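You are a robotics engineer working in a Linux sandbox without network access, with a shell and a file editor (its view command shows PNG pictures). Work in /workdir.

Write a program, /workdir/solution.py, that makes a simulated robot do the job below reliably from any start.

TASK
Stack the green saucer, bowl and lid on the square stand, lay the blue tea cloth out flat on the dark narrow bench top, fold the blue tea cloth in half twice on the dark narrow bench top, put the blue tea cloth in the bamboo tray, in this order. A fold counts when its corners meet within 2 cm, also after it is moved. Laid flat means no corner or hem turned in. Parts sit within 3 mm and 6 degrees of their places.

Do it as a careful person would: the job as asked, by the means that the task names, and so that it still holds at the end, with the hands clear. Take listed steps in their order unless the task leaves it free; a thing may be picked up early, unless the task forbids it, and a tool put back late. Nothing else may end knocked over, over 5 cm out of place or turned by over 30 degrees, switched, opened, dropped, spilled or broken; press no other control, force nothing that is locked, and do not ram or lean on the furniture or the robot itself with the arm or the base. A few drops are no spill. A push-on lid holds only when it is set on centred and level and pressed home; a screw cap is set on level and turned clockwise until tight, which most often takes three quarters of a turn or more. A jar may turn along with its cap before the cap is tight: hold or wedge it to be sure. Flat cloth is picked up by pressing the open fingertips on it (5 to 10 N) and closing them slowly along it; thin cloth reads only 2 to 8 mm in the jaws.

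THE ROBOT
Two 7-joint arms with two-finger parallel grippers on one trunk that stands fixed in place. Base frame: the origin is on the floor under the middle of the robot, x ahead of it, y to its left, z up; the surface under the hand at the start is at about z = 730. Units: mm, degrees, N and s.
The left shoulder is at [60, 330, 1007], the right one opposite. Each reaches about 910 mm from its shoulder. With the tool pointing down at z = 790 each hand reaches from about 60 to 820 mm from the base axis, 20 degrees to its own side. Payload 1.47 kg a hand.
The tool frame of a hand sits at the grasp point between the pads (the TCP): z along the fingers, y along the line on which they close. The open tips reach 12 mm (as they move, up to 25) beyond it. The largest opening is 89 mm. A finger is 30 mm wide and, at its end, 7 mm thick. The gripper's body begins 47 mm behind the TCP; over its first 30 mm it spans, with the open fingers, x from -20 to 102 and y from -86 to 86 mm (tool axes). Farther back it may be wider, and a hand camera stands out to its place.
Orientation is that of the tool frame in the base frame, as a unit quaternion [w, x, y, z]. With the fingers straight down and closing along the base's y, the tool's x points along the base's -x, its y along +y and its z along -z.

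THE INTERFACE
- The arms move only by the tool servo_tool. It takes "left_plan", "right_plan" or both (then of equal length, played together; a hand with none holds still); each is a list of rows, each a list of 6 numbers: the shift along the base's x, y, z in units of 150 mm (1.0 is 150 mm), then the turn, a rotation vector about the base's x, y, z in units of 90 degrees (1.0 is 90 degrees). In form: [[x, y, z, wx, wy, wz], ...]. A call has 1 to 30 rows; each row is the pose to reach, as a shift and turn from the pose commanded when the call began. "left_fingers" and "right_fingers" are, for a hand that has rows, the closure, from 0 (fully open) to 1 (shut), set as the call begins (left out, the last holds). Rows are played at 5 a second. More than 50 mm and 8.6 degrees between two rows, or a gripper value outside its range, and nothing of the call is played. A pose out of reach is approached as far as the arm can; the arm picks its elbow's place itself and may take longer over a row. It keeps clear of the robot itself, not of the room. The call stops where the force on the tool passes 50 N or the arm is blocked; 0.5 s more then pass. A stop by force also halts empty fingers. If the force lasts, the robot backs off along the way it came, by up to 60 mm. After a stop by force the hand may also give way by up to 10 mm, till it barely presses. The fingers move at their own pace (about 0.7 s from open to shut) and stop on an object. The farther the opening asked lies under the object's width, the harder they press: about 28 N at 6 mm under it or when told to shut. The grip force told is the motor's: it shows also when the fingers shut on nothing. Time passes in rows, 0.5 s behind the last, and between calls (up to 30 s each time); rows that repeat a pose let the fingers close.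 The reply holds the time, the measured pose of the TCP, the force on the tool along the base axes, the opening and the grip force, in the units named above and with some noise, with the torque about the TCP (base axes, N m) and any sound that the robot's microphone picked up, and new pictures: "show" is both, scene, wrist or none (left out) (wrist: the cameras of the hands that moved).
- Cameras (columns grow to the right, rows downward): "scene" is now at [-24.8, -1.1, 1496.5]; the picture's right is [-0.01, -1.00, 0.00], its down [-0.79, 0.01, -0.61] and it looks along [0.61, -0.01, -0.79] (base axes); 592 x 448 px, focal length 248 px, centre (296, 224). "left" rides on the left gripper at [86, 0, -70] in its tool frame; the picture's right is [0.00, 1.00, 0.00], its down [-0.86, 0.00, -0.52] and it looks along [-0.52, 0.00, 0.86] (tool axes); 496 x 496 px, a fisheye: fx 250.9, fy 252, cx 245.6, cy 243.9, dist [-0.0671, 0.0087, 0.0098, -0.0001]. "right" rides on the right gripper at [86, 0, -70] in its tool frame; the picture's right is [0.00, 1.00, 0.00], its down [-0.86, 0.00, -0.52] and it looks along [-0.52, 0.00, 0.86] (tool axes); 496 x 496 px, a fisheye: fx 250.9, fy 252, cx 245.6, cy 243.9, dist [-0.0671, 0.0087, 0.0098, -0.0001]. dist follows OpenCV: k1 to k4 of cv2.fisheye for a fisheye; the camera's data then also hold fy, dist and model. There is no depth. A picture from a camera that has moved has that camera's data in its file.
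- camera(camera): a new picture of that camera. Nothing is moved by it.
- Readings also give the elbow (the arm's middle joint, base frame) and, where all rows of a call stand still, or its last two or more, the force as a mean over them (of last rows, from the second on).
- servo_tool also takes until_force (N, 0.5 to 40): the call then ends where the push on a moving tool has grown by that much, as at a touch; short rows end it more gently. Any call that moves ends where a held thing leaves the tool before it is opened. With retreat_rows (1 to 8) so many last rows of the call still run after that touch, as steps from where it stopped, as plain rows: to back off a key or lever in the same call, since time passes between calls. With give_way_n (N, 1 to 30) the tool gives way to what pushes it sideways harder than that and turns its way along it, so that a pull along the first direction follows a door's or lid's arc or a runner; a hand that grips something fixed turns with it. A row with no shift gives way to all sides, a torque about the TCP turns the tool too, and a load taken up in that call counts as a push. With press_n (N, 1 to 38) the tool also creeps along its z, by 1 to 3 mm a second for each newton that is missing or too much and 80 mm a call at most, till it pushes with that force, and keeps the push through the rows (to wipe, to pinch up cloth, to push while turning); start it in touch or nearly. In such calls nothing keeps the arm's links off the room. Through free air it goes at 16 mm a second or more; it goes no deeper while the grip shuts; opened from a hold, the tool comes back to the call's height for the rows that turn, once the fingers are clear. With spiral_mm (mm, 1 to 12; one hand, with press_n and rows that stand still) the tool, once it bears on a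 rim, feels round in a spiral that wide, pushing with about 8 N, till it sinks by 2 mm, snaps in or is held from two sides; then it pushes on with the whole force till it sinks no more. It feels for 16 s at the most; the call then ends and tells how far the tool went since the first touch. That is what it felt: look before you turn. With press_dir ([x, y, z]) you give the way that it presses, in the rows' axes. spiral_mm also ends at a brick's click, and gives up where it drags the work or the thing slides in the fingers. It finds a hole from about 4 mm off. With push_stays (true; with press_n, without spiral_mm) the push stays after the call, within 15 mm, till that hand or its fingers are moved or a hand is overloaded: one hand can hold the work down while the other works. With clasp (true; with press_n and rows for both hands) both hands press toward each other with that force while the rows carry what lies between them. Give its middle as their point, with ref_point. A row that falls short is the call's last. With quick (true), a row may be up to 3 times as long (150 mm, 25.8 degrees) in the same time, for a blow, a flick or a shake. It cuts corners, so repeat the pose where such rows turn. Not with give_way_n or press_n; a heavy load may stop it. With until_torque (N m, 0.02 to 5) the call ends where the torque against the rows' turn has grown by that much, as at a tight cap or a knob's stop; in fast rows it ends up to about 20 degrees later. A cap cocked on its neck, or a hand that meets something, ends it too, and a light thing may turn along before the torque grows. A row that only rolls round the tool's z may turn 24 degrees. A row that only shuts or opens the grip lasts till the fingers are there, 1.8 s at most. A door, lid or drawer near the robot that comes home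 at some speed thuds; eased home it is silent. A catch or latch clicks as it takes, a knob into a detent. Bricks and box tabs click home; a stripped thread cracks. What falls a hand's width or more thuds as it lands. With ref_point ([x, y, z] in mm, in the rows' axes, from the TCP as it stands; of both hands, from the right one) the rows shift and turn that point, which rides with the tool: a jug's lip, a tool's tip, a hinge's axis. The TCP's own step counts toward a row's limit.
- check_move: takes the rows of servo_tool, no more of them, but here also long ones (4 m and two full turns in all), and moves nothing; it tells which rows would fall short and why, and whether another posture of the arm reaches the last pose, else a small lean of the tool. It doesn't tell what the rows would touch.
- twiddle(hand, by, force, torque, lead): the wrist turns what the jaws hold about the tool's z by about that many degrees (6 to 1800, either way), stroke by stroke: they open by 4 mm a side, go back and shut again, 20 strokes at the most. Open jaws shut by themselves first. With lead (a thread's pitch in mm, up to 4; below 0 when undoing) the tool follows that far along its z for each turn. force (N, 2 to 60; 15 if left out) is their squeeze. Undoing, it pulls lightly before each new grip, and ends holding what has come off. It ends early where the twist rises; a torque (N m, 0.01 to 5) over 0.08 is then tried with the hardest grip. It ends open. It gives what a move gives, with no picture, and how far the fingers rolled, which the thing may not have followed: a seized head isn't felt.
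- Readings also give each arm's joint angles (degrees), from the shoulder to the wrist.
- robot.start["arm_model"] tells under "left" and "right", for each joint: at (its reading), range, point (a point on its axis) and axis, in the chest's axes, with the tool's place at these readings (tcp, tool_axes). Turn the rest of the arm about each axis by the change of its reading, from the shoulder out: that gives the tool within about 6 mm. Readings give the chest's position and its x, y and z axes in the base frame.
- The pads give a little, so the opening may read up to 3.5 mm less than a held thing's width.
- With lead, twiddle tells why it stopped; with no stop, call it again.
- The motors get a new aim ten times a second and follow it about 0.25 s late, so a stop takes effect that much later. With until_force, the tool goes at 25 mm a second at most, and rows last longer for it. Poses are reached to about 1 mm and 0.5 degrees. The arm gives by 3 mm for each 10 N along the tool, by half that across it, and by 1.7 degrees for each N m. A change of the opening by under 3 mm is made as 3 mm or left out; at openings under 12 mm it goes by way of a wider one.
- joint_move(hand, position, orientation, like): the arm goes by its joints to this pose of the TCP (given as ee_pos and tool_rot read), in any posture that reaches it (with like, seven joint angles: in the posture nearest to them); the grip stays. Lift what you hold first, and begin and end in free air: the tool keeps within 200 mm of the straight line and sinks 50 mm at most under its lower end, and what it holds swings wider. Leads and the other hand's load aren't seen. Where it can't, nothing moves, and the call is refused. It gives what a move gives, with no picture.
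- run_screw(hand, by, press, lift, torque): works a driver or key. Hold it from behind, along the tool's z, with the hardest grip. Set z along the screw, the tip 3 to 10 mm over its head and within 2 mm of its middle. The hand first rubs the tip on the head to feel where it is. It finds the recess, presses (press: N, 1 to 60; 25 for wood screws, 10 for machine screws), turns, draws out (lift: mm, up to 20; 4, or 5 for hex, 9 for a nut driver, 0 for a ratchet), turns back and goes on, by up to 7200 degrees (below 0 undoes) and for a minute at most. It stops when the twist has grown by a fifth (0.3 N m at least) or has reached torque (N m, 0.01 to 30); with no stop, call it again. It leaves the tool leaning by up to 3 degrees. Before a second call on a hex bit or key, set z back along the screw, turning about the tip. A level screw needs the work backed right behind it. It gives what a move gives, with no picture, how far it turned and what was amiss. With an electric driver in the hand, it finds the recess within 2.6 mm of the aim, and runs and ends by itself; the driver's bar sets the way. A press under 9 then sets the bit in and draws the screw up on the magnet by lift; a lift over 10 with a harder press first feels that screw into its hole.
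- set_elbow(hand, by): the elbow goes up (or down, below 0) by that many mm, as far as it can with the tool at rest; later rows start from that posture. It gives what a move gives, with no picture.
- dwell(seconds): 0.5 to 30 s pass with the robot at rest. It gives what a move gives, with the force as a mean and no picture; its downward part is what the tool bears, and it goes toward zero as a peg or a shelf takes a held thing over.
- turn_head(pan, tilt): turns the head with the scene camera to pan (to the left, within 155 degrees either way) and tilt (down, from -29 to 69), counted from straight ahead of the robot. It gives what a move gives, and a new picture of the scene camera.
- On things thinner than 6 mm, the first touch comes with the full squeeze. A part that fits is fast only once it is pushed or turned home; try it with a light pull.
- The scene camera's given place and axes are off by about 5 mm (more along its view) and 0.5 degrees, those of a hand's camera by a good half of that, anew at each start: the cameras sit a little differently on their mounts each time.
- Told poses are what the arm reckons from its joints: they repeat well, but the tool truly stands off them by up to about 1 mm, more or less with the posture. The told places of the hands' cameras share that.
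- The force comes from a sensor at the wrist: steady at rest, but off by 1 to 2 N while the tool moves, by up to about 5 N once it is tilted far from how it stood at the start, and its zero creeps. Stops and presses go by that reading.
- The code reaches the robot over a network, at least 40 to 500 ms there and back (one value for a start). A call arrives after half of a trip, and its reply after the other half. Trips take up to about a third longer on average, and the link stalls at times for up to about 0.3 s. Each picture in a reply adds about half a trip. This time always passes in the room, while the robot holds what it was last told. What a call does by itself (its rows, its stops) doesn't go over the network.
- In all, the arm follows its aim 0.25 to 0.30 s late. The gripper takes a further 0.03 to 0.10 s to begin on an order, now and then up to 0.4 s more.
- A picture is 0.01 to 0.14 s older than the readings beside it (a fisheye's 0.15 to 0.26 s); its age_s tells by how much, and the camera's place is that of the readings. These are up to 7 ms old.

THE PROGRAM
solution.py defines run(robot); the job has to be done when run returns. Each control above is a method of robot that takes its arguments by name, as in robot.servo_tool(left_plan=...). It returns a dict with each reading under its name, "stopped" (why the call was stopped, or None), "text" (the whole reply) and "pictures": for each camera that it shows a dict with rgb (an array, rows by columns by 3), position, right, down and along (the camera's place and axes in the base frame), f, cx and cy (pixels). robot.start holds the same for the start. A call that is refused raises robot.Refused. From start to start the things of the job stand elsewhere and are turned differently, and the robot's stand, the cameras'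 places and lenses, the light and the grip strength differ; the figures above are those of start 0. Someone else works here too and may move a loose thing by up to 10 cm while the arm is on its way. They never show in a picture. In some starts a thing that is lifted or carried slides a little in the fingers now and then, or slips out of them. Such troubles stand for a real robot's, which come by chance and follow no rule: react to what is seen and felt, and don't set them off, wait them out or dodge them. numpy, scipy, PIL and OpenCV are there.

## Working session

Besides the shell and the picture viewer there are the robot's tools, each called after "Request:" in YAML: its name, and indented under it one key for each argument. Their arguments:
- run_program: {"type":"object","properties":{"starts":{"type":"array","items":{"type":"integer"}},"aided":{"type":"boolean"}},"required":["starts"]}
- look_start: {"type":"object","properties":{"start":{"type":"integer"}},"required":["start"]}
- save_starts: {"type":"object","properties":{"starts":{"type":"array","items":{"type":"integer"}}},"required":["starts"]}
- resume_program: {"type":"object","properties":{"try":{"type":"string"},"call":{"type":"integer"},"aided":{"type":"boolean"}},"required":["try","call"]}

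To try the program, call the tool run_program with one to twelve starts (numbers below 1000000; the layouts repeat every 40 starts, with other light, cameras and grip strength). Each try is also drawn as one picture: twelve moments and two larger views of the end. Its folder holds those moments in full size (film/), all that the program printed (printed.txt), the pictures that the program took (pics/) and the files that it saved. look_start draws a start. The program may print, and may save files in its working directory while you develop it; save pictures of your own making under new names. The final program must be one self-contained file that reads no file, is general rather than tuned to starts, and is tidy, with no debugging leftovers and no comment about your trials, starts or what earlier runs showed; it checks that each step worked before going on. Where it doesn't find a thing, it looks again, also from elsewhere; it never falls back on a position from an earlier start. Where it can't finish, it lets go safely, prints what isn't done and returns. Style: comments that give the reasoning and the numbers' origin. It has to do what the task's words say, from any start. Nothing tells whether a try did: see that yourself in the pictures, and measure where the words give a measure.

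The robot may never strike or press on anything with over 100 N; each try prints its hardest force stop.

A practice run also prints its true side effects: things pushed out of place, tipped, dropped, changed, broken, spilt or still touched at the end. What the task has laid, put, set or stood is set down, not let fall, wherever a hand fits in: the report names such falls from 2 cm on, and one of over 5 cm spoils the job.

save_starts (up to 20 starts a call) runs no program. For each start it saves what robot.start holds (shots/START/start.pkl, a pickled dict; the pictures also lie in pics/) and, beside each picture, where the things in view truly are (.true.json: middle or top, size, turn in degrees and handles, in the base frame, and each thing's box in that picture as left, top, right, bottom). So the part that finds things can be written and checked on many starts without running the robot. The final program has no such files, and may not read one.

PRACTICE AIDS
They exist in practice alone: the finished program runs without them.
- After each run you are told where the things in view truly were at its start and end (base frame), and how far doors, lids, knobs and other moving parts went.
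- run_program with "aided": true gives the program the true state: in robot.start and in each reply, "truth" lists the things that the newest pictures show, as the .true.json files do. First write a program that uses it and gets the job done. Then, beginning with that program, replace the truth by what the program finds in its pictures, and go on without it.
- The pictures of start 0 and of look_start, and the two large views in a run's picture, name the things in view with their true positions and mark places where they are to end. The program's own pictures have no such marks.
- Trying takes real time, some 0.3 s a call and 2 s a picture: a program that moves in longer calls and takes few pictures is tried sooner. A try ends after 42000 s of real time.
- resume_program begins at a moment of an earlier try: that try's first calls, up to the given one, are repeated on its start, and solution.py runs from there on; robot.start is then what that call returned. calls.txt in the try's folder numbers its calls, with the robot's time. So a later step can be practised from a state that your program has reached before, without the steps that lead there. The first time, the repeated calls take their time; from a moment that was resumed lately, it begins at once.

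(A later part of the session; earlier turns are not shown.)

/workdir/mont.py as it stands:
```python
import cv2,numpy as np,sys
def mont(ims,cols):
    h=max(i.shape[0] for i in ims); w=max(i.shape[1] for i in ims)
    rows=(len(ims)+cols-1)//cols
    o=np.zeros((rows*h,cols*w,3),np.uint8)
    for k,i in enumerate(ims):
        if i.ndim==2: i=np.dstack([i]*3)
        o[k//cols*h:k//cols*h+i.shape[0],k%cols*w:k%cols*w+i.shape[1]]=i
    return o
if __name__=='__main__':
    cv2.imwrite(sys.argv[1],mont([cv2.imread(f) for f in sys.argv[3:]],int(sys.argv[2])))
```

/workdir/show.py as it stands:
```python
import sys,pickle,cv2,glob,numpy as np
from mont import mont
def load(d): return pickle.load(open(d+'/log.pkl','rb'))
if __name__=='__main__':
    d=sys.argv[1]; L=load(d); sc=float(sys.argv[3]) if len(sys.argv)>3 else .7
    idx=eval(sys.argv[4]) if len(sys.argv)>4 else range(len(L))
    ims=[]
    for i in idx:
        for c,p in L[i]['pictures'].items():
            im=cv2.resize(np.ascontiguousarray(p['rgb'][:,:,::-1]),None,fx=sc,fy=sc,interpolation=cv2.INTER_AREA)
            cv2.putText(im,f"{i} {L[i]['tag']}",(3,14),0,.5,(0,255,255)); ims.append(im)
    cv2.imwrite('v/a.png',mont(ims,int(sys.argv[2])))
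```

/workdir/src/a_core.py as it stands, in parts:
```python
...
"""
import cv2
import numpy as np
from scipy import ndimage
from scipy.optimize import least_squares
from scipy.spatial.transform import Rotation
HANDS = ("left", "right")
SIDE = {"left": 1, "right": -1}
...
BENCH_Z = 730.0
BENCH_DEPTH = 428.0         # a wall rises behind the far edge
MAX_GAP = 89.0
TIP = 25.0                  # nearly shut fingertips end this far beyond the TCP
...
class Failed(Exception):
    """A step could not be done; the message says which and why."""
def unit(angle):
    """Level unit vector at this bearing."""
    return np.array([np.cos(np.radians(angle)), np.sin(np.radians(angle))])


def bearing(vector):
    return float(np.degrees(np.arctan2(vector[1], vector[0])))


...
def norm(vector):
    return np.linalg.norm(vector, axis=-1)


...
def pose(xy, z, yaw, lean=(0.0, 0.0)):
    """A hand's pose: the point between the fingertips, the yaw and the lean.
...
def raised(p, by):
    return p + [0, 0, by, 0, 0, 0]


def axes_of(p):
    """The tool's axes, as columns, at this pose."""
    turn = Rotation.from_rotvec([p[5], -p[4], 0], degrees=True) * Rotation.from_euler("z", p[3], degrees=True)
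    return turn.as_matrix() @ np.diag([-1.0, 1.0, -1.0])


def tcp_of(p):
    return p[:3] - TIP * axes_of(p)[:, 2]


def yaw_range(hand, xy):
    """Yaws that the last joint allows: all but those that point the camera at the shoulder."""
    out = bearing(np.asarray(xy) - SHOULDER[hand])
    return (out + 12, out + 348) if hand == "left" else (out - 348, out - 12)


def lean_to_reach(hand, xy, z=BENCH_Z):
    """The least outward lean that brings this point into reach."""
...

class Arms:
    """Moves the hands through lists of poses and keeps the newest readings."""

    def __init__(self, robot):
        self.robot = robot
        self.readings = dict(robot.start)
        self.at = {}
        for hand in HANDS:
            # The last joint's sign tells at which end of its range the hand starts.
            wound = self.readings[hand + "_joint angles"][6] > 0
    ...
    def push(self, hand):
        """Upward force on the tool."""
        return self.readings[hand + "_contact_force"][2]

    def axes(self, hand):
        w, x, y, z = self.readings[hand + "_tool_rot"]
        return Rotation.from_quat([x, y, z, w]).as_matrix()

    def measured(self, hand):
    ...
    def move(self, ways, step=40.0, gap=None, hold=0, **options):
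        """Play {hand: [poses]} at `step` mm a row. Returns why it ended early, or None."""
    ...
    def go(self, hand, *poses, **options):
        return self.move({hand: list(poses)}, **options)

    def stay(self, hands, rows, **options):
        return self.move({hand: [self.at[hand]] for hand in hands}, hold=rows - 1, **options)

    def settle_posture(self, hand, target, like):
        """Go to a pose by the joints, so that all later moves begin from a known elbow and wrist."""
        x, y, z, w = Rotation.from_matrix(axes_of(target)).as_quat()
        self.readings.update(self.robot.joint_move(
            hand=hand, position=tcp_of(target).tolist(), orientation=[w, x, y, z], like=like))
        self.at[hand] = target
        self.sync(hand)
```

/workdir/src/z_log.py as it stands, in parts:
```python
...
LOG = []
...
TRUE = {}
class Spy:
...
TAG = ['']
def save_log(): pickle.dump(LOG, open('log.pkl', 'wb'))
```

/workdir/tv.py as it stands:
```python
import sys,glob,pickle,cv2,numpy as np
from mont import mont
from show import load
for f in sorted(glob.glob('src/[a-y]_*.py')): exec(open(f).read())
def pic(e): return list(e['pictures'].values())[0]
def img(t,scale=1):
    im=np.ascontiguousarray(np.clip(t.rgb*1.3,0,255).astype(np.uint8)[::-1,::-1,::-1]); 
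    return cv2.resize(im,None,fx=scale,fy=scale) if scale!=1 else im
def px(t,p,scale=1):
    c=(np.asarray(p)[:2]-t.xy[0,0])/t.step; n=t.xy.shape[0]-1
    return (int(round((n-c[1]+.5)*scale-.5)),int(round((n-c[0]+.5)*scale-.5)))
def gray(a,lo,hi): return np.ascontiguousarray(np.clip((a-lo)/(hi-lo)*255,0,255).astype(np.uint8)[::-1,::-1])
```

View /workdir/v/a.png

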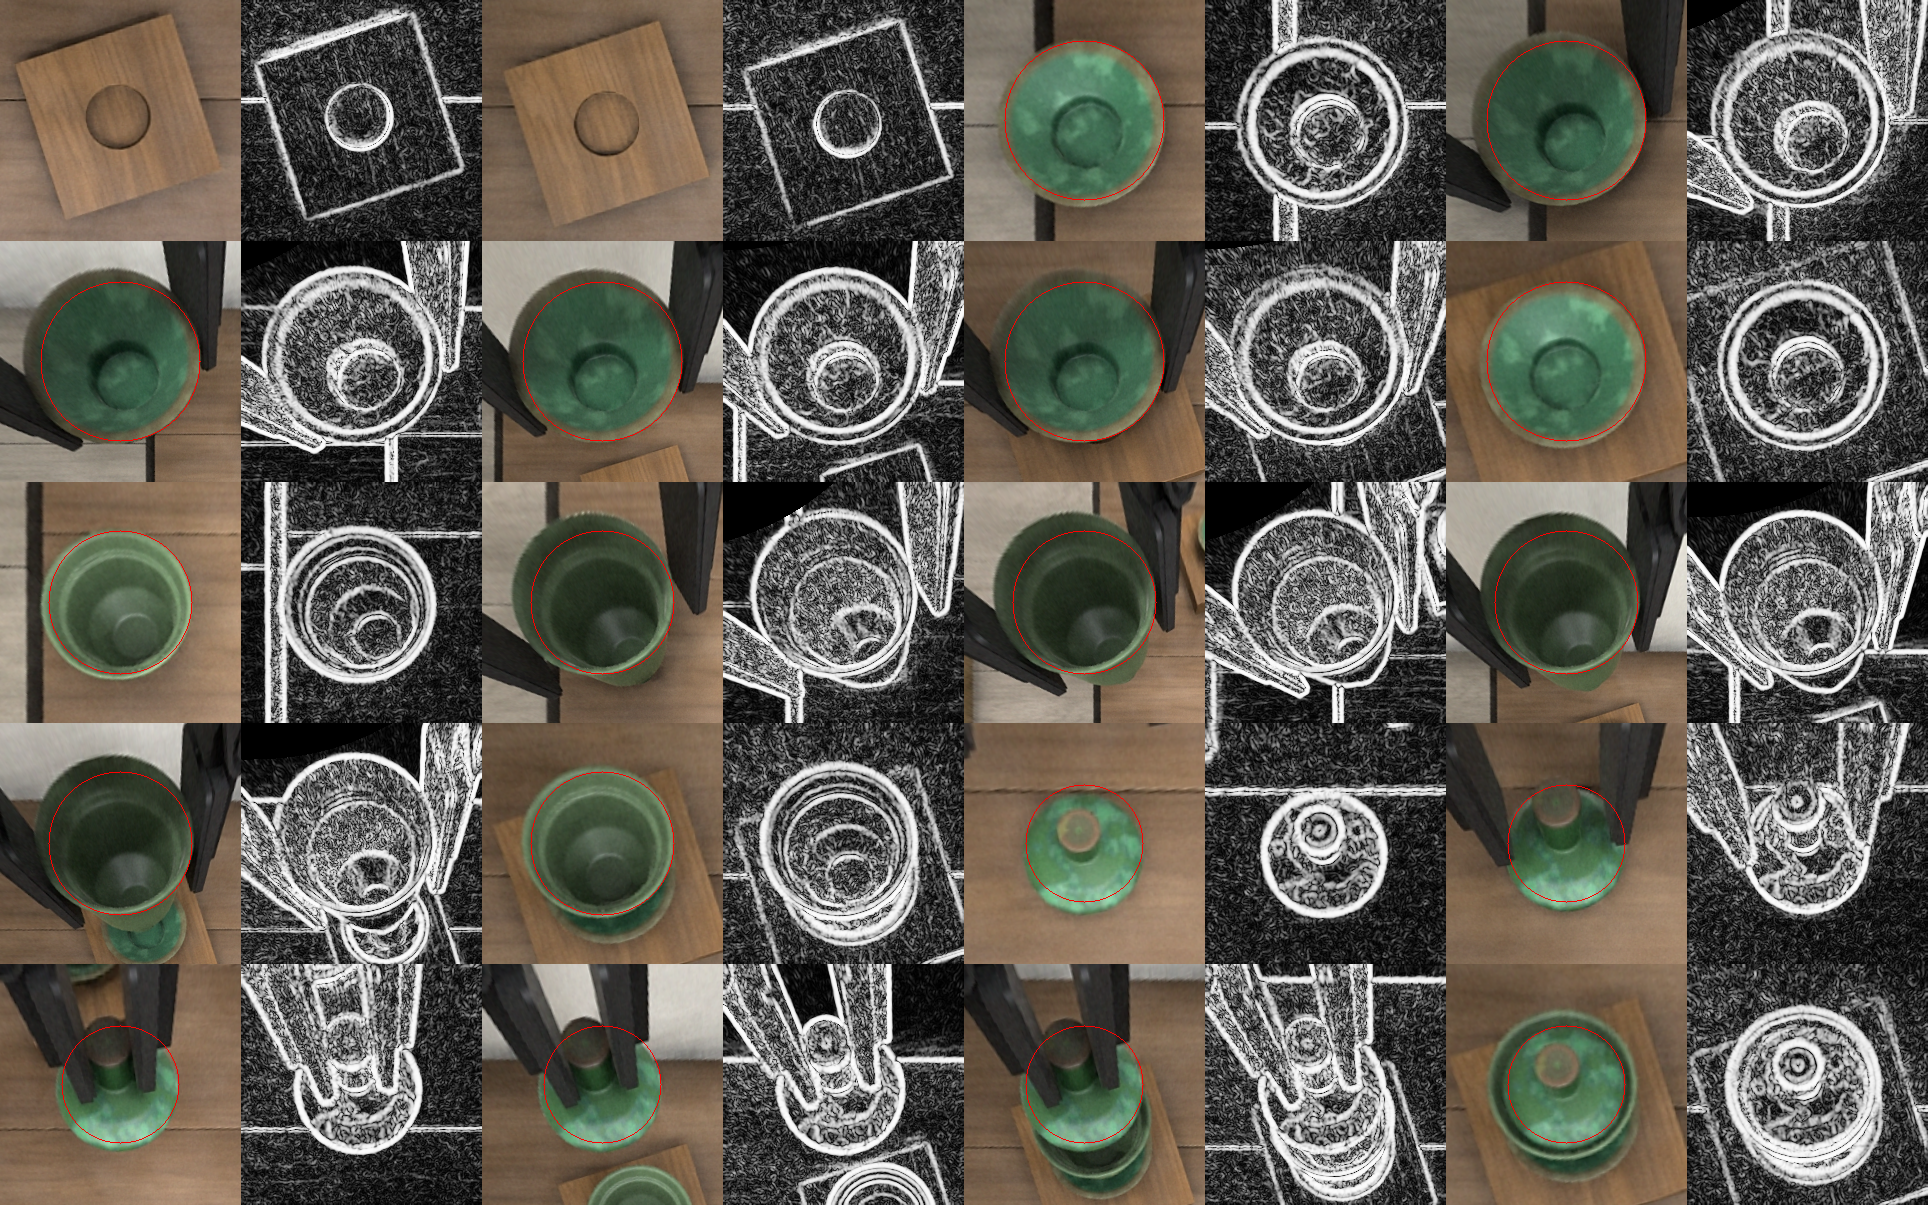

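```bash
cd /workdir; cat > src/b_view.py <<'EOF'


# ---------------------------------------------------------------- pictures

def tints(rgb):
    """Brightness, ln(R/G) and ln(B/G). Shade and exposure hardly change the two ratios."""
    r, g, b = np.moveaxis(np.log(cv2.GaussianBlur(rgb, (0, 0), 1.0) + 4), -1, 0)
    return (r + g + b) / 3, r - g, b - g


def at_height(xy, z):
    xy = np.asarray(xy, float)
    return np.concatenate([xy, np.broadcast_to(np.asarray(z, float)[..., None], xy.shape[:-1] + (1,))], -1)


def grid(centre, half, step):
    """Points in rows along x and columns along y."""
    ticks = np.arange(-round(half / step), round(half / step) + 1) * step
    return np.stack(np.meshgrid(centre[0] + ticks, centre[1] + ticks, indexing="ij"), -1)


class View:
    """One picture of a hand's camera, with the place it was taken from.

    `offset` is how far the camera sits off its told place, along its own axes.
    """

    def __init__(self, picture, offset=(0.0, 0.0, 0.0)):
        self.picture = picture
        self.axes = np.array([picture["right"], picture["down"], picture["along"]], float)
        self.place = np.array(picture["position"], float) + np.asarray(offset) @ self.axes
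        # The gripper's white body fills the foot of the picture and shows the colour cast.
        rgb = np.asarray(picture["rgb"], np.float32)
        white = np.median(rgb[440:470, 200:300].reshape(-1, 3), axis=0)
        self.rgb = rgb * (white.mean() / white)
        self.light, self.red, self.blue = tints(self.rgb)
        # Edges as complex numbers: twice the normal's direction, and a size that levels off toward 1.
        # Wood's grain is mostly in the brightness, so a change of hue counts for more.
        slopes = [np.dot([1j, 1], np.stack(np.gradient(c), 1)) for c in (self.light, 2.5 * self.red, 2.5 * self.blue)]
        size = np.sqrt(sum(np.abs(s) ** 2 for s in slopes)) + 1e-6
        self.edges = sum(s ** 2 for s in slopes) / (size * (size + 0.06))

    def project(self, points):
        """Pixels (column, row) of base-frame points, by OpenCV's fisheye model."""
        pic = self.picture
        ray = (np.asarray(points, float) - self.place) @ self.axes.T
        across = np.maximum(norm(ray[..., :2]), 1e-9)
        angle = np.arctan2(across, ray[..., 2])
        bent = np.minimum(angle, 1.3)   # the polynomial means nothing outside the picture
        scale = angle * np.polyval([*pic["dist"][::-1], 1.0], bent ** 2) / across
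        return np.stack([pic["cx"] + pic["f"] * ray[..., 0] * scale, pic["cy"] + pic["fy"] * ray[..., 1] * scale], -1)

    def sample(self, image, points):
        pixels = self.project(points)
        return ndimage.map_coordinates(image, [pixels[..., 1], pixels[..., 0]], order=1)

    def sees(self, points):
        """Whether points lie within the lens's circle and above row 280, where the fingers begin."""
        pixels = self.project(points)
        return (norm(pixels - 246) < 262) & (pixels.min(-1) > 1) & (pixels[..., 0] < 494) & (pixels[..., 1] < 280)

    def support(self, outline, places):
        """How well an outline runs along the picture's edges, from -1 to 1, at each of these places."""
        points, tangents = outline
        points = np.asarray(places, float)[..., None, :] + points
        pixels = self.project(points)
        along = (self.project(points + tangents) - pixels) @ [1, 1j]
        edges = ndimage.map_coordinates(self.edges, [pixels[..., 1], pixels[..., 0]], order=1)
        return -np.real(edges * np.conj(along / np.abs(along)) ** 2).mean(-1)

    def fit(self, outline, near, within, depth=0.0):
        """The best place for an outline `within` so far of `near` (and `depth` in height), and its support."""
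        step = norm(near - self.place) / 160    # a pixel and a half: finer than an edge is wide
        places = np.vstack([at_height(grid(near, within, step).reshape(-1, 2), near[2] + dz)
                            for dz in np.linspace(-depth, depth, 2 * int(depth / step) + 1)])
        best = places[np.argmax(self.support(outline, places))]
        free = np.eye(3)[:3 if depth else 2]
        shift, support = climb(lambda s: self.support(outline, best + s @ free), np.full(len(free), step))
        return best + shift @ free, support


def climb(score, steps):
    """The change of some parameters, from zero, that gives the nearest peak of a score; and that peak."""
    simplex = np.vstack([np.zeros(len(steps)), np.diag(steps)])
    found = minimize(lambda change: -score(change), simplex[0], method="Nelder-Mead",
                     options={"initial_simplex": simplex, "xatol": 0.03, "fatol": 1e-4})
    return found.x, -found.fun


def circle(radius, z):
    """An outline: its points and their tangents."""
    angles = np.arange(0, 360, 6)
    return at_height(radius * unit(angles).T, z), at_height(unit(angles + 90).T, 0)


def square(width, yaw, z):
    sides = np.repeat(yaw + np.arange(0, 360, 90), 30)
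    along = np.tile(np.linspace(-0.42, 0.42, 30), 4)    # short of the corners, which may be rounded
    return at_height(width * (unit(sides) / 2 + along * unit(sides + 90)).T, z), at_height(unit(sides + 90).T, 0)


def joined(*outlines):
    return tuple(np.concatenate(column) for column in zip(*outlines))
EOF
sed -i 's/from scipy.optimize import least_squares/from scipy.optimize import least_squares, minimize/' src/a_core.py
cat > t5.py <<'EOF'
from tv import *
import time
np.set_printoptions(precision=1,suppress=True)
def calibrate(views,outline,near,yaw):
    def score(c):
        return np.mean([v.support(outline(yaw+c[2]),near+[c[0],c[1],0]-c[3:]@v.axes) for v in views])
    fits=[v.fit(outline(yaw),near,10,8) for v in views]
    print(fits)
    A=np.vstack([np.c_[np.eye(3)[:,:2],-v.axes.T] for v in views]); b=np.concatenate([f[0]-near for f in fits])
    x=np.linalg.lstsq(A,b,rcond=None)[0]
    return x
OFF={}
maps=[]
for d in ('runs/026_start0','runs/026_start14'):
    L=load(d); S=L[5]['truth']['square brewing stand']
    t0=time.time()
    x=calibrate([View(pic(L[i])) for i in (5,6)],lambda y:joined(square(120,y,14),circle(24,14)),np.r_[S['centre'][:2],730.],S['yaw']); print(x,time.time()-t0)
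    off=x[2:]
    for name,idx in (('square brewing stand',[5,6]),('green saucer',[7,8,9,10,11,12]),('brewing bowl',[13,14,15,18]),('brewing bowl lid',[19,20,21,24])):
        Rs=np.arange(5,45,.5); zs=np.arange(0,50,1.); M=np.zeros((len(zs),len(Rs))); n=0
        for i in idx:
            e=L[i]; T=e['truth'][name]; v=View(pic(e),off); c=np.r_[T['centre'][:2],T['foot_top_z'][0]]
            M+=np.array([[v.support(circle(R,z),c) for R in Rs] for z in zs]); n+=1
        M/=n; maps.append(cv2.resize(np.clip(M*400,0,255).astype(np.uint8)[::-1],None,fx=4,fy=8,interpolation=0))
        pk=(M==ndimage.maximum_filter(M,5))&(M>.25); print(name,[(Rs[j].item(),zs[i].item(),round(M[i,j].item(),2)) for i,j in zip(*np.nonzero(pk))])
cv2.imwrite('v/a.png',mont(maps,4))
EOF
python3 t5.py
```

```text
[(array([687.6, 293.6, 735.3]), np.float64(0.6721751714617966)), (array([682.5, 286.8, 735.2]), np.float64(0.651493365472512))]
[ 0.1 -0.8 -2.5  0.2  6.3] 0.24641919136047363
square brewing stand [(24.0, 14.0, 0.62)]
green saucer [(22.0, 1.0, 0.27), (15.5, 8.0, 0.38), (18.0, 10.0, 0.44), (34.5, 18.0, 0.69), (40.5, 18.0, 0.58)]
brewing bowl [(26.5, 18.0, 0.39), (22.0, 24.0, 0.35), (30.5, 27.0, 0.28), (37.5, 33.0, 0.3), (25.5, 34.0, 0.3), (32.5, 36.0, 0.38), (39.0, 38.0, 0.32), (27.5, 39.0, 0.55), (31.5, 41.0, 0.37), (36.5, 47.0, 0.72)]
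brewing bowl lid [(30.5, 1.0, 0.57), (7.5, 11.0, 0.25), (23.0, 12.0, 0.28), (9.5, 14.0, 0.27), (13.5, 19.0, 0.27), (8.5, 24.0, 0.55)]
[(array([447.1, 237. , 734.1]), np.float64(0.6645823208208046)), (array([451.9, 233.4, 734.1]), np.float64(0.6522039571619618))]
[-0.5  0.2  2.4 -0.6  4.4] 0.21506071090698242
square brewing stand [(23.5, 7.0, 0.6), (24.0, 14.0, 0.65)]
green saucer [(16.5, 7.0, 0.5), (18.5, 10.0, 0.56), (34.0, 19.0, 0.75), (40.0, 19.0, 0.66)]
brewing bowl [(10.0, 13.0, 0.25), (13.0, 13.0, 0.29), (7.5, 16.0, 0.25), (26.0, 19.0, 0.39), (22.0, 24.0, 0.39), (29.0, 24.0, 0.29), (33.0, 36.0, 0.43), (30.5, 37.0, 0.42), (27.0, 40.0, 0.57), (31.5, 41.0, 0.41), (29.5, 43.0, 0.47), (36.0, 47.0, 0.69)]
brewing bowl lid [(30.0, 3.0, 0.6), (8.5, 13.0, 0.26), (22.5, 13.0, 0.27), (11.5, 18.0, 0.35), (9.5, 25.0, 0.66)]
```

```bash
cd /workdir; cat > src/c_find.py <<'EOF'


# ---------------------------------------------------------------- finding the rigid things

class Part(NamedTuple):
    """A round part. Heights count from its foot."""
    name: str
    rings: tuple        # (radius, height) of the circles that show from above, the widest first
    height: float
    red: tuple          # range of its glaze's ln(R/G); the bench has about +0.2
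    grip_height: float  # of the TCP: at the rim, or on the lid's knob
    grip_width: float
    seat: float         # of its foot above the bench, once it is stacked

    @property
    def radius(self):
        return self.rings[0][0]

    @property
    def outline(self):
        return joined(*(circle(*ring) for ring in self.rings))


PARTS = (Part("green saucer", ((40.2, 18.5), (34.3, 18.5), (18.2, 10)), 19, (-1.0, -0.25), 19, 80, 9),
         Part("bowl", ((36.2, 47), (27.3, 39.5)), 47, (-0.36, -0.04), 40, 72, 14),
         Part("lid", ((30.2, 2), (9, 24.5)), 26, (-1.0, -0.2), 42, 18, 54))
STAND_WIDTH, STAND_HEIGHT, RECESS_RADIUS = 120.0, 14.0, 24.0
TRAY_WIDTH, TRAY_HEIGHT, TRAY_FLOOR = 190.0, 18.0, 5.0


class Square(NamedTuple):
    """Where the stand or the tray is: the middle of its foot, and its yaw."""
    place: np.ndarray
    yaw: float


def stand_outline(yaw):
    return joined(square(STAND_WIDTH, yaw, STAND_HEIGHT), circle(RECESS_RADIUS, STAND_HEIGHT))


def tray_outline(yaw):
    return square(TRAY_WIDTH, yaw, TRAY_HEIGHT)


def find_wall(view):
    """The x at which the bench's brown ends at the grey wall, or None."""
    xs = np.arange(50.0, 1200.0)
    points = np.stack(np.meshgrid(xs, view.place[1] + np.arange(-80, 81, 4), [BENCH_Z], indexing="ij"), -1)
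    brown = np.cumsum((view.sample(view.red - view.blue, points) > 0.2).mean(axis=(1, 2)))
    ends = np.arange(int(BENCH_DEPTH), len(xs) - 30)
    before = (brown[ends] - brown[ends - int(BENCH_DEPTH)]) / BENCH_DEPTH
    behind = (brown[ends + 30] - brown[ends]) / 30
    best = np.argmax(before - behind)
    return xs[ends[best]] if before[best] - behind[best] > 0.45 else None


def bench_points(view, wall, z, step):
    """A grid at height z under the camera, and which of its points are over the bench and in view."""
    points = at_height(grid((wall - BENCH_DEPTH / 2, view.place[1]), 320, step), z)
    return points, view.sees(points) & (np.abs(points[..., 0] - wall + BENCH_DEPTH / 2) < BENCH_DEPTH / 2)


def blobs(mask, points, least, most):
    """The points of each patch whose area lies in this range."""
    cell = (points[1, 0, 0] - points[0, 0, 0]) ** 2
    labels, count = ndimage.label(ndimage.binary_fill_holes(ndimage.binary_opening(mask)))
    areas = np.bincount(labels.ravel()) * cell
    return [points[labels == i] for i in range(1, count + 1) if least < areas[i] < most]


def fit_square(view, outline_at, near, yaws, within):
    """The best Square near a place, of these yaws and then refined, and its support."""
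    places = at_height(grid(near, within, 1.5).reshape(-1, 2), BENCH_Z)
    supports = np.array([view.support(outline_at(yaw), places) for yaw in yaws])
    yaw, place = (values[i] for values, i in zip((yaws, places), np.unravel_index(supports.argmax(), supports.shape)))
    change, support = climb(lambda c: view.support(outline_at(yaw + c[2]), place + [c[0], c[1], 0]), [1.0, 1.0, 1.0])
    return Square(place + [change[0], change[1], 0], yaw + change[2]), support


def find_stand(view, wall):
    """The stand's wood is much like the bench's, so it is found by its recess and then by its sides."""
    points, free = bench_points(view, wall, BENCH_Z, 2.0)
    free &= view.sample(view.red - view.blue, points + [0, 0, STAND_HEIGHT]) > 0.3
    rings = np.zeros(free.shape)
    rings[free] = view.support(tuple(part[::2] for part in circle(RECESS_RADIUS, STAND_HEIGHT)), points[free])
    peaks = np.flatnonzero((rings == ndimage.maximum_filter(rings, 15)) & (rings > 0.12))
    fits = [fit_square(view, stand_outline, points.reshape(-1, 3)[i], np.arange(0, 90, 2.0), 1.5)
            for i in peaks[np.argsort(-rings.flat[peaks])[:4]]]
    return best_of(fits, 0.3)


def find_tray(view, wall):
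    """The tray is a square patch of wood that is much brighter and yellower than the bench."""
    points, free = bench_points(view, wall, BENCH_Z + TRAY_HEIGHT, 2.0)
    yellow = view.sample(view.light - 2 * view.blue, points)
    fits = []
    for patch in blobs(free & (yellow > np.percentile(yellow[free], 30) + 0.4), points, 12000, 45000):
        centre, _, yaw = cv2.minAreaRect(patch[:, :2].astype(np.float32))
        fits.append(fit_square(view, tray_outline, centre, yaw + np.arange(-2, 2.1), 6))
    return best_of(fits, 0.45)


def find_part(view, wall, part, foot=BENCH_Z):
    """Where a part with its foot at this height stands, or None: a green patch of the right tint and outline."""
    level = foot + part.rings[0][1]
    points, free = bench_points(view, wall, level, 2.0)
    green = free & (view.sample(view.red, points) < -0.02) & (view.sample(view.blue, points) < 0.02)
    area = np.pi * part.radius ** 2
    fits = [view.fit(part.outline, np.append(patch.mean(0)[:2], foot), 16)
            for patch in blobs(green, points, 0.35 * area, 1.7 * area)
            if part.red[0] < np.median(view.sample(view.red, patch)) < part.red[1]]
    return best_of(fits, 0.4)


def best_of(fits, least):
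    found, support = max(fits, key=lambda fit: fit[1], default=(None, 0))
    return found if support > least else None
EOF
sed -i 's/^import cv2$/from typing import NamedTuple\n\nimport cv2/' src/a_core.py
cat > t6.py <<'EOF'
from tv import *
import time
np.set_printoptions(precision=1,suppress=True)
_b=best_of
def best_of(fits,least):
    print('   ',[round(float(f[1]),2) for f in fits],end=''); return _b(fits,least)
for d,off in (('runs/026_start0',[-2.5,.2,6.3]),('runs/026_start14',[2.4,-.6,4.4])):
    L=load(d)
    for i in (0,1,2,3,5,6,7,13,19):
        e=L[i]; T=e['truth']; t0=time.time(); v=View(pic(e),off if i not in(1,2,3) else (0,0,0)); w=find_wall(v); W=L[0]['truth']['dark narrow bench top']['top'][0]+214
        print(i,e['tag'],w,W)
        def cmp(n,p):
            print(' ',n,None if p is None else (p[:2]-T[n]['centre'][:2] if n in T else p))
        s=find_stand(v,W); cmp('square brewing stand',s and s.place)
        s=find_tray(v,W); cmp('bamboo tray',s and s.place)
        for p,n in zip(PARTS,('green saucer','brewing bowl','brewing bowl lid')): cmp(n,find_part(v,W,p))
        print('  t',round(time.time()-t0,2))
EOF
python3 t6.py | grep -v '\[\]' 
```

```text
0 survey 845.0 838.0
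  square brewing stand [-0.3 -0.4]
  bamboo tray None
  green saucer [-0.6  0.6]
  brewing bowl [-0.5 -0.5]
  brewing bowl lid [-0.6 -1.8]
  t 0.48
1 survey 845.0 838.0
  square brewing stand None
  bamboo tray [-2.2 -0. ]
  green saucer None
  brewing bowl None
  brewing bowl lid None
  t 0.41
2 tray 846.0 838.0
  square brewing stand None
  bamboo tray [-1.4 -0.7]
  green saucer None
  brewing bowl None
  brewing bowl lid None
  t 0.34
3 tray 847.0 838.0
  square brewing stand None
  bamboo tray [1.  1.5]
  green saucer None
  brewing bowl None
  brewing bowl lid None
  t 0.32
5 stand 847.0 838.0
  square brewing stand [ 0.2 -0.8]
  bamboo tray None
  green saucer None
  brewing bowl None
  brewing bowl lid [-0.2 -1.9]
  t 0.3
6 stand 846.0 838.0
  square brewing stand [ 0.1 -0.8]
  bamboo tray None
  green saucer None
  brewing bowl [-2.1 -0.8]
  brewing bowl lid [-1.  -2.4]
  t 0.34
7 over green saucer 846.0 838.0
  square brewing stand [-0.4 -1. ]
  bamboo tray None
  green saucer [-0.4 -0.7]
  brewing bowl None
  brewing bowl lid None
  t 0.28
13 over brewing bowl 846.0 838.0
  square brewing stand None
  bamboo tray None
  green saucer None
  brewing bowl [-0.3 -0.6]
  brewing bowl lid [-0.1 -1.2]
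  t 0.31
19 over brewing bowl lid 840.0 838.0
  square brewing stand None
  bamboo tray None
  green saucer None
  brewing bowl None
  brewing bowl lid [-2.  -1.4]
  t 0.38
0 survey 645.0 638.0
  square brewing stand [-0.3  0.7]
  bamboo tray None
  green saucer [-0.4  1.4]
  brewing bowl [-0.8  0.1]
  brewing bowl lid [-0.9 -0.4]
  t 0.42
1 survey 642.0 638.0
  square brewing stand None
  bamboo tray [-2.  -0.4]
  green saucer None
  brewing bowl None
  brewing bowl lid None
  t 0.38
2 tray 642.0 638.0
  square brewing stand None
  bamboo tray [-2.  -0.7]
  green saucer None
  brewing bowl None
  brewing bowl lid None
  t 0.33
3 tray 641.0 638.0
  square brewing stand None
  bamboo tray [0.3 2.4]
  green saucer None
  brewing bowl None
  brewing bowl lid None
  t 0.28
5 stand 644.0 638.0
  square brewing stand [-0.6  0.2]
  bamboo tray None
  green saucer None
  brewing bowl None
  brewing bowl lid [-1.8 -0.9]
  t 0.3
6 stand 645.0 638.0
  square brewing stand [-0.5  0.2]
  bamboo tray None
  green saucer None
  brewing bowl None
  brewing bowl lid [-1.7 -0.7]
  t 0.35
7 over green saucer 646.0 638.0
  square brewing stand [-0.1 -0.1]
  bamboo tray None
  green saucer [-0.2  0.4]
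  brewing bowl None
  brewing bowl lid None
  t 0.29
13 over brewing bowl 645.0 638.0
  square brewing stand [-1.2  0.3]
  bamboo tray None
  green saucer [0.6 0.4]
  brewing bowl [-0.9  0.1]
  brewing bowl lid [-1.  -0.9]
  t 0.34
19 over brewing bowl lid 606.0 638.0
  square brewing stand None
  bamboo tray None
  green saucer None
  brewing bowl [10.2  4.1]
  brewing bowl lid [-0.5  0.3]
  t 0.34
```

```bash
cd /workdir; cat > t7.py <<'EOF'
from tv import *
np.set_printoptions(precision=2,suppress=True,linewidth=200)
ims=[]
for d,off in (('runs/026_start0',[-2.5,.2,6.3]),('runs/026_start14',[2.4,-.6,4.4])):
    L=load(d); b=L[0]['truth']['dark narrow bench top']['top']
    for i in (0,5):
        v=View(pic(L[i]),off)
        for x0 in (b[0]-214,b[0]+214):
            xs=x0+np.arange(-20,21,2.); P=np.stack(np.meshgrid(xs,v.place[1]+np.arange(-80,81,4),[730.],indexing='ij'),-1)
            print(v.place[0].round(),x0,(v.sample(v.red-v.blue,P)).mean(axis=(1,2)))
EOF
python3 t7.py
```

```text
603.0 410.0 [0.02 0.02 0.03 0.06 0.12 0.2  0.27 0.31 0.32 0.32 0.32 0.31 0.31 0.31 0.31 0.3  0.3  0.31 0.31 0.31 0.31]
603.0 838.0 [0.42 0.42 0.42 0.42 0.42 0.42 0.41 0.41 0.41 0.41 0.4  0.39 0.36 0.27 0.16 0.09 0.05 0.04 0.04 0.04 0.04]
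683.0 410.0 [0.   0.01 0.01 0.01 0.03 0.05 0.1  0.16 0.21 0.23 0.24 0.24 0.24 0.24 0.23 0.23 0.23 0.23 0.24 0.24 0.25]
683.0 838.0 [0.41 0.41 0.41 0.41 0.41 0.4  0.4  0.4  0.4  0.39 0.39 0.38 0.38 0.37 0.31 0.16 0.04 0.01 0.01 0.02 0.02]
397.0 210.0 [0.13 0.09 0.05 0.04 0.07 0.13 0.22 0.28 0.31 0.32 0.32 0.31 0.31 0.3  0.3  0.3  0.3  0.3  0.3  0.3  0.3 ]
397.0 638.0 [0.43 0.43 0.43 0.43 0.43 0.43 0.42 0.42 0.42 0.42 0.41 0.4  0.36 0.27 0.16 0.08 0.05 0.03 0.03 0.03 0.03]
452.0 210.0 [0.09 0.14 0.23 0.3  0.28 0.25 0.25 0.25 0.26 0.26 0.26 0.26 0.26 0.26 0.26 0.26 0.26 0.26 0.26 0.26 0.26]
452.0 638.0 [ 0.4   0.4   0.4   0.39  0.39  0.39  0.39  0.39  0.39  0.38  0.38  0.37  0.34  0.25  0.11  0.02 -0.01 -0.02 -0.01 -0.01 -0.  ]
```

```bash
cd /workdir; sed -i 's/^BENCH_DEPTH = 428.0 .*/BENCH_DEPTH = 447.0         # from the front edge to the wall behind/' src/a_core.py; sed -i 's/points) > 0.2).mean(axis=(1, 2)))/points) > 0.15).mean(axis=(1, 2)))/' src/c_find.py
cat > src/e_bench.py <<'EOF'


# ---------------------------------------------------------------- working over the bench

class Bench:
    """The arms, their cameras, and what has been found on the bench so far."""

    TRAVEL_Z = 850.0        # fingertips clear the finished stack (810) and the heap of cloth

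    def __init__(self, robot):
        self.robot = robot
        self.arms = Arms(robot)
        self.offset = {hand: np.zeros(3) for hand in HANDS}
        self.wall = np.inf
        self.stand = self.tray = None
        self.parts = {}

    @property
    def edge(self):
        return self.wall - BENCH_DEPTH

    # ---- keeping clear

    def room(self, hand, p, gap=MAX_GAP, ignore=None):
        """The least margin in mm that a pose leaves to the wall, the tea set and the ends of the arm's ranges."""
        finger = gap / 2
        hull = np.array([(x, side * y, z) for side in (-1, 1) for x, y, z in (
            (-15, finger + 8, 20), (15, finger + 8, 20), (0, finger + 22, -20),       # fingers
            (-20, 86, -47), (-20, 0, -47), (40, 86, -47), (102, 86, -47), (102, 0, -47),   # body
            (115, 30, -90), (-50, 30, -130))])                                        # camera, wrist
        points = tcp_of(p) + hull @ axes_of(p).T
        margins = [self.wall - points[:, 0].max()]
        for part, place in self.parts.items():
            if part is not ignore:
                margins.append(np.maximum(norm(points[:, :2] - place[:2]) - part.radius,
                                          points[:, 2] - place[2] - part.height).min())
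        low, high = yaw_range(hand, p[:2])
        # Three mm for a degree: the joint's end may be neared, the furniture may not.
        margins.append(20 + 3 * min(p[3] - low, high - p[3]))
        return min(margins)

    def best_yaw(self, hand, poses_at, liked, **options):
        """The yaw nearest to `liked` of those at which all of poses_at(yaw) have room."""
        def worth(yaw):
            return min(25, *(self.room(hand, p, **options) for p in poses_at(yaw))) - abs(yaw - liked) / 100
        return max(SIDE[hand] * np.arange(-40.0, 400.0, 5.0), key=worth)

    def travel(self, hand, target, z=TRAVEL_Z, **options):
        """Go to a pose at height z or above; the hand turns only where it is well off the wall."""
        here = self.arms.at[hand]
        z = max(z, min(here[2], target[2]))
        ends = [raised(p, max(z - p[2], 0)) for p in (here, target)]
        if abs(target[3] - here[3]) > 10:
            back = [p - [max(p[0] - self.wall + 150, 0), 0, 0, 0, 0, 0] for p in ends]
            ends[1:1] = back
        way = [within_reach(hand, p) for p in ends] + [target]
        trouble = self.arms.go(hand, *way, hold=1, **options)
        if trouble == "out of reach":
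            trouble = self.arms.go(hand, *way[-2:], hold=1)
        return trouble

    def park(self, hand):
        self.travel(hand, pose((360, 360 * SIDE[hand]), 980, 90 * SIDE[hand]), gap=MAX_GAP)

    # ---- looking

    def picture(self, hand):
        return View(self.robot.camera(camera=hand)["pictures"][hand], self.offset[hand])

    def look(self, hand, xy, z, yaw=None):
        """A picture of a place from fingertip height z, a little ahead of straight down, where the view is freest."""
        def poses_at(yaw):
            return [within_reach(hand, pose(np.asarray(xy[:2]) + unit(yaw) * (86 - 0.18 * (z - 635)), z, yaw))]
        yaw = self.best_yaw(hand, poses_at, self.arms.at[hand][3] if yaw is None else yaw)
        self.travel(hand, poses_at(yaw)[0])
        return self.picture(hand)

    def search(self, hand, name, find, near=None):
        """Look for a thing where it was, and then from above all along the hand's side of the bench."""
        lookouts = [(min(self.wall - 240, 660), SIDE[hand] * y) for y in (280, 420, 140, 0, 560)]
        for xy in ([] if near is None else [near]) + lookouts:
            found = find(self.look(hand, xy, 940))
            if found is not None:
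                return found
        raise Failed(f"the {name} was not found")

    def calibrate(self, hand, thing, outline_at, z):
        """Measure the camera's offset on a square thing, and return where that is.

        From opposite yaws a sideways offset shifts the thing opposite ways, and
        an offset in height changes its size.
        """
        views, seen = [], []
        first = self.arms.at[hand][3]
        for yaw in sorted((90 * SIDE[hand], 270 * SIDE[hand]), key=lambda yaw: abs(yaw - first)):
            views.append(self.look(hand, thing.place, z, yaw))
            place, support = views[-1].fit(outline_at(thing.yaw), thing.place, 10, depth=9)
            if support < 0.4:
                return None
            seen.append(place - thing.place)
        terms = np.vstack([np.hstack([np.eye(3)[:, :2], -view.axes.T]) for view in views])
        solution = np.linalg.lstsq(terms, np.concatenate(seen), rcond=None)[0]
        self.offset[hand] = self.offset[hand] + solution[2:]
        return Square(thing.place + [solution[0], solution[1], 0], thing.yaw)

    def measure(self, hand, name, find, outline_at, z):
        """Find a square thing and calibrate on it; start over if it is moved meanwhile."""
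        for _ in range(3):
            thing = self.calibrate(hand, self.search(hand, name, lambda view: find(view, self.wall)), outline_at, z)
            if thing is not None:
                return thing
        raise Failed(f"the {name} could not be measured")

    def survey(self):
        """Bring the arms into a known posture and find the bench, the tray, the stand and the parts."""
        self.arms.move({hand: [pose((350, 280 * SIDE[hand]), 1000, self.arms.at[hand][3])] for hand in HANDS})
        for hand in HANDS:
            # Elbow up and wrist unflipped: from here the whole bench is reached without a change of posture.
            self.arms.settle_posture(hand, pose((380, 330 * SIDE[hand]), 1000, 90 * SIDE[hand]),
                                     like=[20, -20, -20, 120, -10, 75, -90])
        wall = find_wall(self.picture("left")) or find_wall(self.picture("right")) \
            or find_wall(self.look("left", (420, 150), 960))
        if wall is None:
            raise Failed("the bench was not found")
        self.wall = wall
        self.tray = self.measure("right", "tray", find_tray, tray_outline, 900)
        self.wall = find_wall(self.picture("right")) or wall
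        self.park("right")
        self.stand = self.measure("left", "stand", find_stand, stand_outline, 850)
        view = self.look("left", (self.wall - 240, self.stand.place[1] + 90), 940)
        for part in PARTS:
            place = find_part(view, self.wall, part)
            self.parts[part] = self.search_part(part) if place is None else place

    def search_part(self, part):
        return self.search("left", part.name, lambda view: find_part(view, self.wall, part), self.parts.get(part))
EOF
cat > src/f_stack.py <<'EOF'


# ---------------------------------------------------------------- stacking

class Stacker:
    """Stacks the parts with the left hand, on whose side they stand."""

    HAND = "left"
    CENTRED = 1.8       # of the 3 mm allowed; the rest is left for the measurement's error
    PAST = 68.0         # with the TCP so far past a seat, the camera sees it beside the held part

    def __init__(self, bench):
        self.bench = bench
        self.arms = bench.arms
        self.stacked = []

    def holding(self, part, place, yaw, lean):
        """The pose at which the hand holds a part whose foot is at `place`."""
        p = pose(place, place[2] + part.grip_height, yaw, lean)
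        p[:3] += TIP * axes_of(p)[:, 2]
        return p

    def holds(self, part):
        return abs(self.arms.gap(self.HAND) - part.grip_width) < 5

    def pick_up(self, part):
        """Grip the part where it is seen from just above. Returns whether it is held."""
        bench, hand = self.bench, self.HAND
        opening = min(part.grip_width + 22, MAX_GAP)
        for _ in range(3):
            place = bench.parts[part]
            # The part stays level only if the hand keeps its lean, so lean enough for both ends of the way.
            lean = max((lean_to_reach(hand, p[:2], 790) for p in (place, bench.stand.place)), key=norm)
            # A lean about the line of the jaws keeps them at one height.
            liked = bearing(lean) + 15 if norm(lean) > 2 else 90
            yaw = bench.best_yaw(hand, lambda yaw: [self.holding(part, place, yaw, lean)], liked,
                                 gap=opening, ignore=part)
            bench.travel(hand, raised(self.holding(part, place, yaw, lean), 75), gap=opening)
            seen = find_part(bench.picture(hand), bench.wall, part, foot=place[2])
            bench.parts[part] = bench.search_part(part) if seen is None else seen
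            if seen is not None and norm(seen - place) < 10:
                grip = self.holding(part, seen, yaw, lean)
                self.arms.go(hand, raised(grip, 38))
                if not self.arms.go(hand, grip, step=10, until_force=8):
                    self.arms.stay([hand], 5, gap=0)
                    if self.holds(part):
                        return True
                self.let_go(part)
        return False

    def let_go(self, part):
        self.arms.stay([self.HAND], 4, gap=min(part.grip_width + 16, MAX_GAP))
        self.arms.go(self.HAND, within_reach(self.HAND, raised(self.arms.at[self.HAND], 60)))

    def clearance(self, part, start, end):
        """The lowest height of the part's foot that clears all that is on the way, so that a slip falls little."""
        way = np.linspace(start[:2], end[:2], 30)
        tops = [place[2] + other.height for other, place in self.bench.parts.items()
                if other is not part and norm(way - place[:2]).min() < other.radius + 75]
        return max([BENCH_Z + STAND_HEIGHT] + tops) + 12

    def find_seat(self, view):
        """The middle of what the next part goes on, if that is about where it was."""
        bench = self.bench
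        if self.stacked:
            below = self.stacked[-1]
            place, support = view.fit(below.outline, bench.parts[below], 8)
        else:
            place, support = view.fit(stand_outline(bench.stand.yaw), bench.stand.place, 8)
        print('   seat', np.round(place, 1), round(support, 2))  # DEV
        return place if support > 0.35 else None

    def follow_stand(self, stand):
        shift = stand.place - self.bench.stand.place
        self.bench.stand = stand
        for part in self.stacked:
            self.bench.parts[part] = self.bench.parts[part] + shift

    def set_down(self, part):
        """Carry the held part to the stack and lower it onto its seat. Returns whether it is there."""
        bench, arms, hand = self.bench, self.arms, self.HAND
        grip, place = arms.at[hand], bench.parts[part]
        in_hand = (place - tcp_of(grip)) @ axes_of(grip)

        def carrying(foot, yaw):
            """The pose that brings the part's foot to this place, level; only want of reach tilts it."""
            turn = np.radians(yaw - grip[3])
            lean = grip[4:] @ [[np.cos(turn), np.sin(turn)], [-np.sin(turn), np.cos(turn)]]
            p = within_reach(hand, pose(foot, foot[2] + part.grip_height - TIP, yaw, lean))
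            p[:3] += foot - (tcp_of(p) + axes_of(p) @ in_hand)
            return p

        for _ in range(3):
            seat = bench.stand.place
            height = self.clearance(part, arms.at[hand], seat)

            def beside(yaw):
                return carrying(np.append(seat[:2] + self.PAST * unit(yaw), height), yaw)

            yaw = bench.best_yaw(hand, lambda yaw: [beside(yaw)], 90, gap=part.grip_width, ignore=part)
            height = max(height, self.clearance(part, beside(yaw), seat))
            bench.travel(hand, beside(yaw), z=beside(yaw)[2], step=25)
            if not self.holds(part):
                return False
            view = bench.picture(hand)
            seat = self.find_seat(view)
            if seat is not None:
                break
            self.follow_stand(bench.search(hand, "stand", lambda view: find_stand(view, bench.wall), bench.stand.place))
        else:
            raise Failed(f"no seat for the {part.name} was seen")

        # The part may have slid in the fingers: measure it in the same picture as its seat.
        now = arms.measured(hand)
        foot, support = view.fit(part.outline, tcp_of(now) + axes_of(now) @ in_hand, 8, depth=5)
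        print('   in hand', np.round(in_hand, 1), np.round((foot - tcp_of(now)) @ axes_of(now), 1), round(support, 2))  # DEV
        if support > 0.35:
            in_hand = (foot - tcp_of(now)) @ axes_of(now)
        seat = np.append(seat[:2], BENCH_Z + part.seat)
        arms.go(hand, carrying(np.append(seat[:2], height), yaw), carrying(seat + [0, 0, 9], yaw), step=20, hold=1)
        if not self.holds(part):
            return False
        arms.go(hand, carrying(seat - [0, 0, 8], yaw), step=1.5, until_force=4)
        print('   down', np.round(arms.at[hand][:3] - carrying(seat, yaw)[:3], 1), arms.push(hand))  # DEV
        bench.parts[part] = seat
        return True

    def off_centre(self, part):
        """How far the part on the stack is from the middle of the stand; None if it isn't there."""
        bench = self.bench
        view = bench.look(self.HAND, bench.stand.place, 835 + part.seat / 2)
        stand, support = view.fit(square(STAND_WIDTH, bench.stand.yaw, STAND_HEIGHT), bench.stand.place, 8)
        if support < 0.3:
            print('   stand support', support)  # DEV
            return None
        self.follow_stand(Square(stand, bench.stand.yaw))
        place, support = view.fit(part.outline, stand + [0, 0, part.seat], 14)
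        print('   check', np.round(stand, 1), np.round(place - stand, 1), round(support, 2))  # DEV
        if support < 0.4:
            return None
        bench.parts[part] = place
        return norm((place - stand)[:2])

    def stack(self, part):
        for _ in range(4):
            if not self.pick_up(part):
                continue
            arrived = self.set_down(part)
            self.let_go(part)
            off = self.off_centre(part) if arrived else None
            if off is None:
                self.bench.parts[part] = self.bench.search_part(part)
            elif off < self.CENTRED:
                self.stacked.append(part)
                return
        raise Failed(f"the {part.name} could not be centred on the stand")
EOF
python3 - <<'EOF'
s=open('src/a_core.py').read()
s=s.replace('''class Arms:
''','''def within_reach(hand, p):
    """The pose, leaned outward as much more as it takes to reach it."""
    need = lean_to_reach(hand, p[:2], p[2])
    if not need.any():
        return p
    out = need / norm(need)
    return pose(p, p[2], p[3], p[4:] + out * max(norm(need) - p[4:] @ out, 0))


class Arms:
''')
open('src/a_core.py','w').write(s)
EOF
cat > dev/c2.py <<'EOF'
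def run(robot):
    t0=_time.time()
    robot=Spy(robot)
    try:
        B=Bench(robot); TAG[0]='survey'; B.survey()
        print('offset',B.offset,'wall',B.wall-TRUE['dark narrow bench top']['top'][0]-214,'t',round(robot.state['clock']))
        S=Stacker(B)
        for part,n in zip(PARTS,('green saucer','brewing bowl','brewing bowl lid')):
            TAG[0]=part.name; S.stack(part)
            t=TRUE[n]; print(part.name,'TRUE off',np.subtract(t['centre'],TRUE['square brewing stand']['centre'])[:2],t['tilt'],t['foot_top_z'],'t',round(robot.state['clock']))
        B.park('left')
        TAG[0]='heap'
        B.look('right',(B.wall-200,B.tray.place[1]+250),940,-270)
        c=np.array(TRUE['blue tea cloth']['centre'][:2])
        B.look('right',c,900,-270); B.look('right',c,900,-90)
    except Failed as e: print('FAILED',e)
    finally:
        save_log(); print(robot.n,'calls',len(LOG),'pics',round(_time.time()-t0))
EOF
cat > mk.sh <<'EOF'
#!/bin/bash
cat src/[a-y]_*.py src/z_log.py dev/$1.py > solution.py; python3 -m py_compile solution.py
EOF
chmod +x mk.sh; ./mk.sh c2
```

```text
(no output)
```

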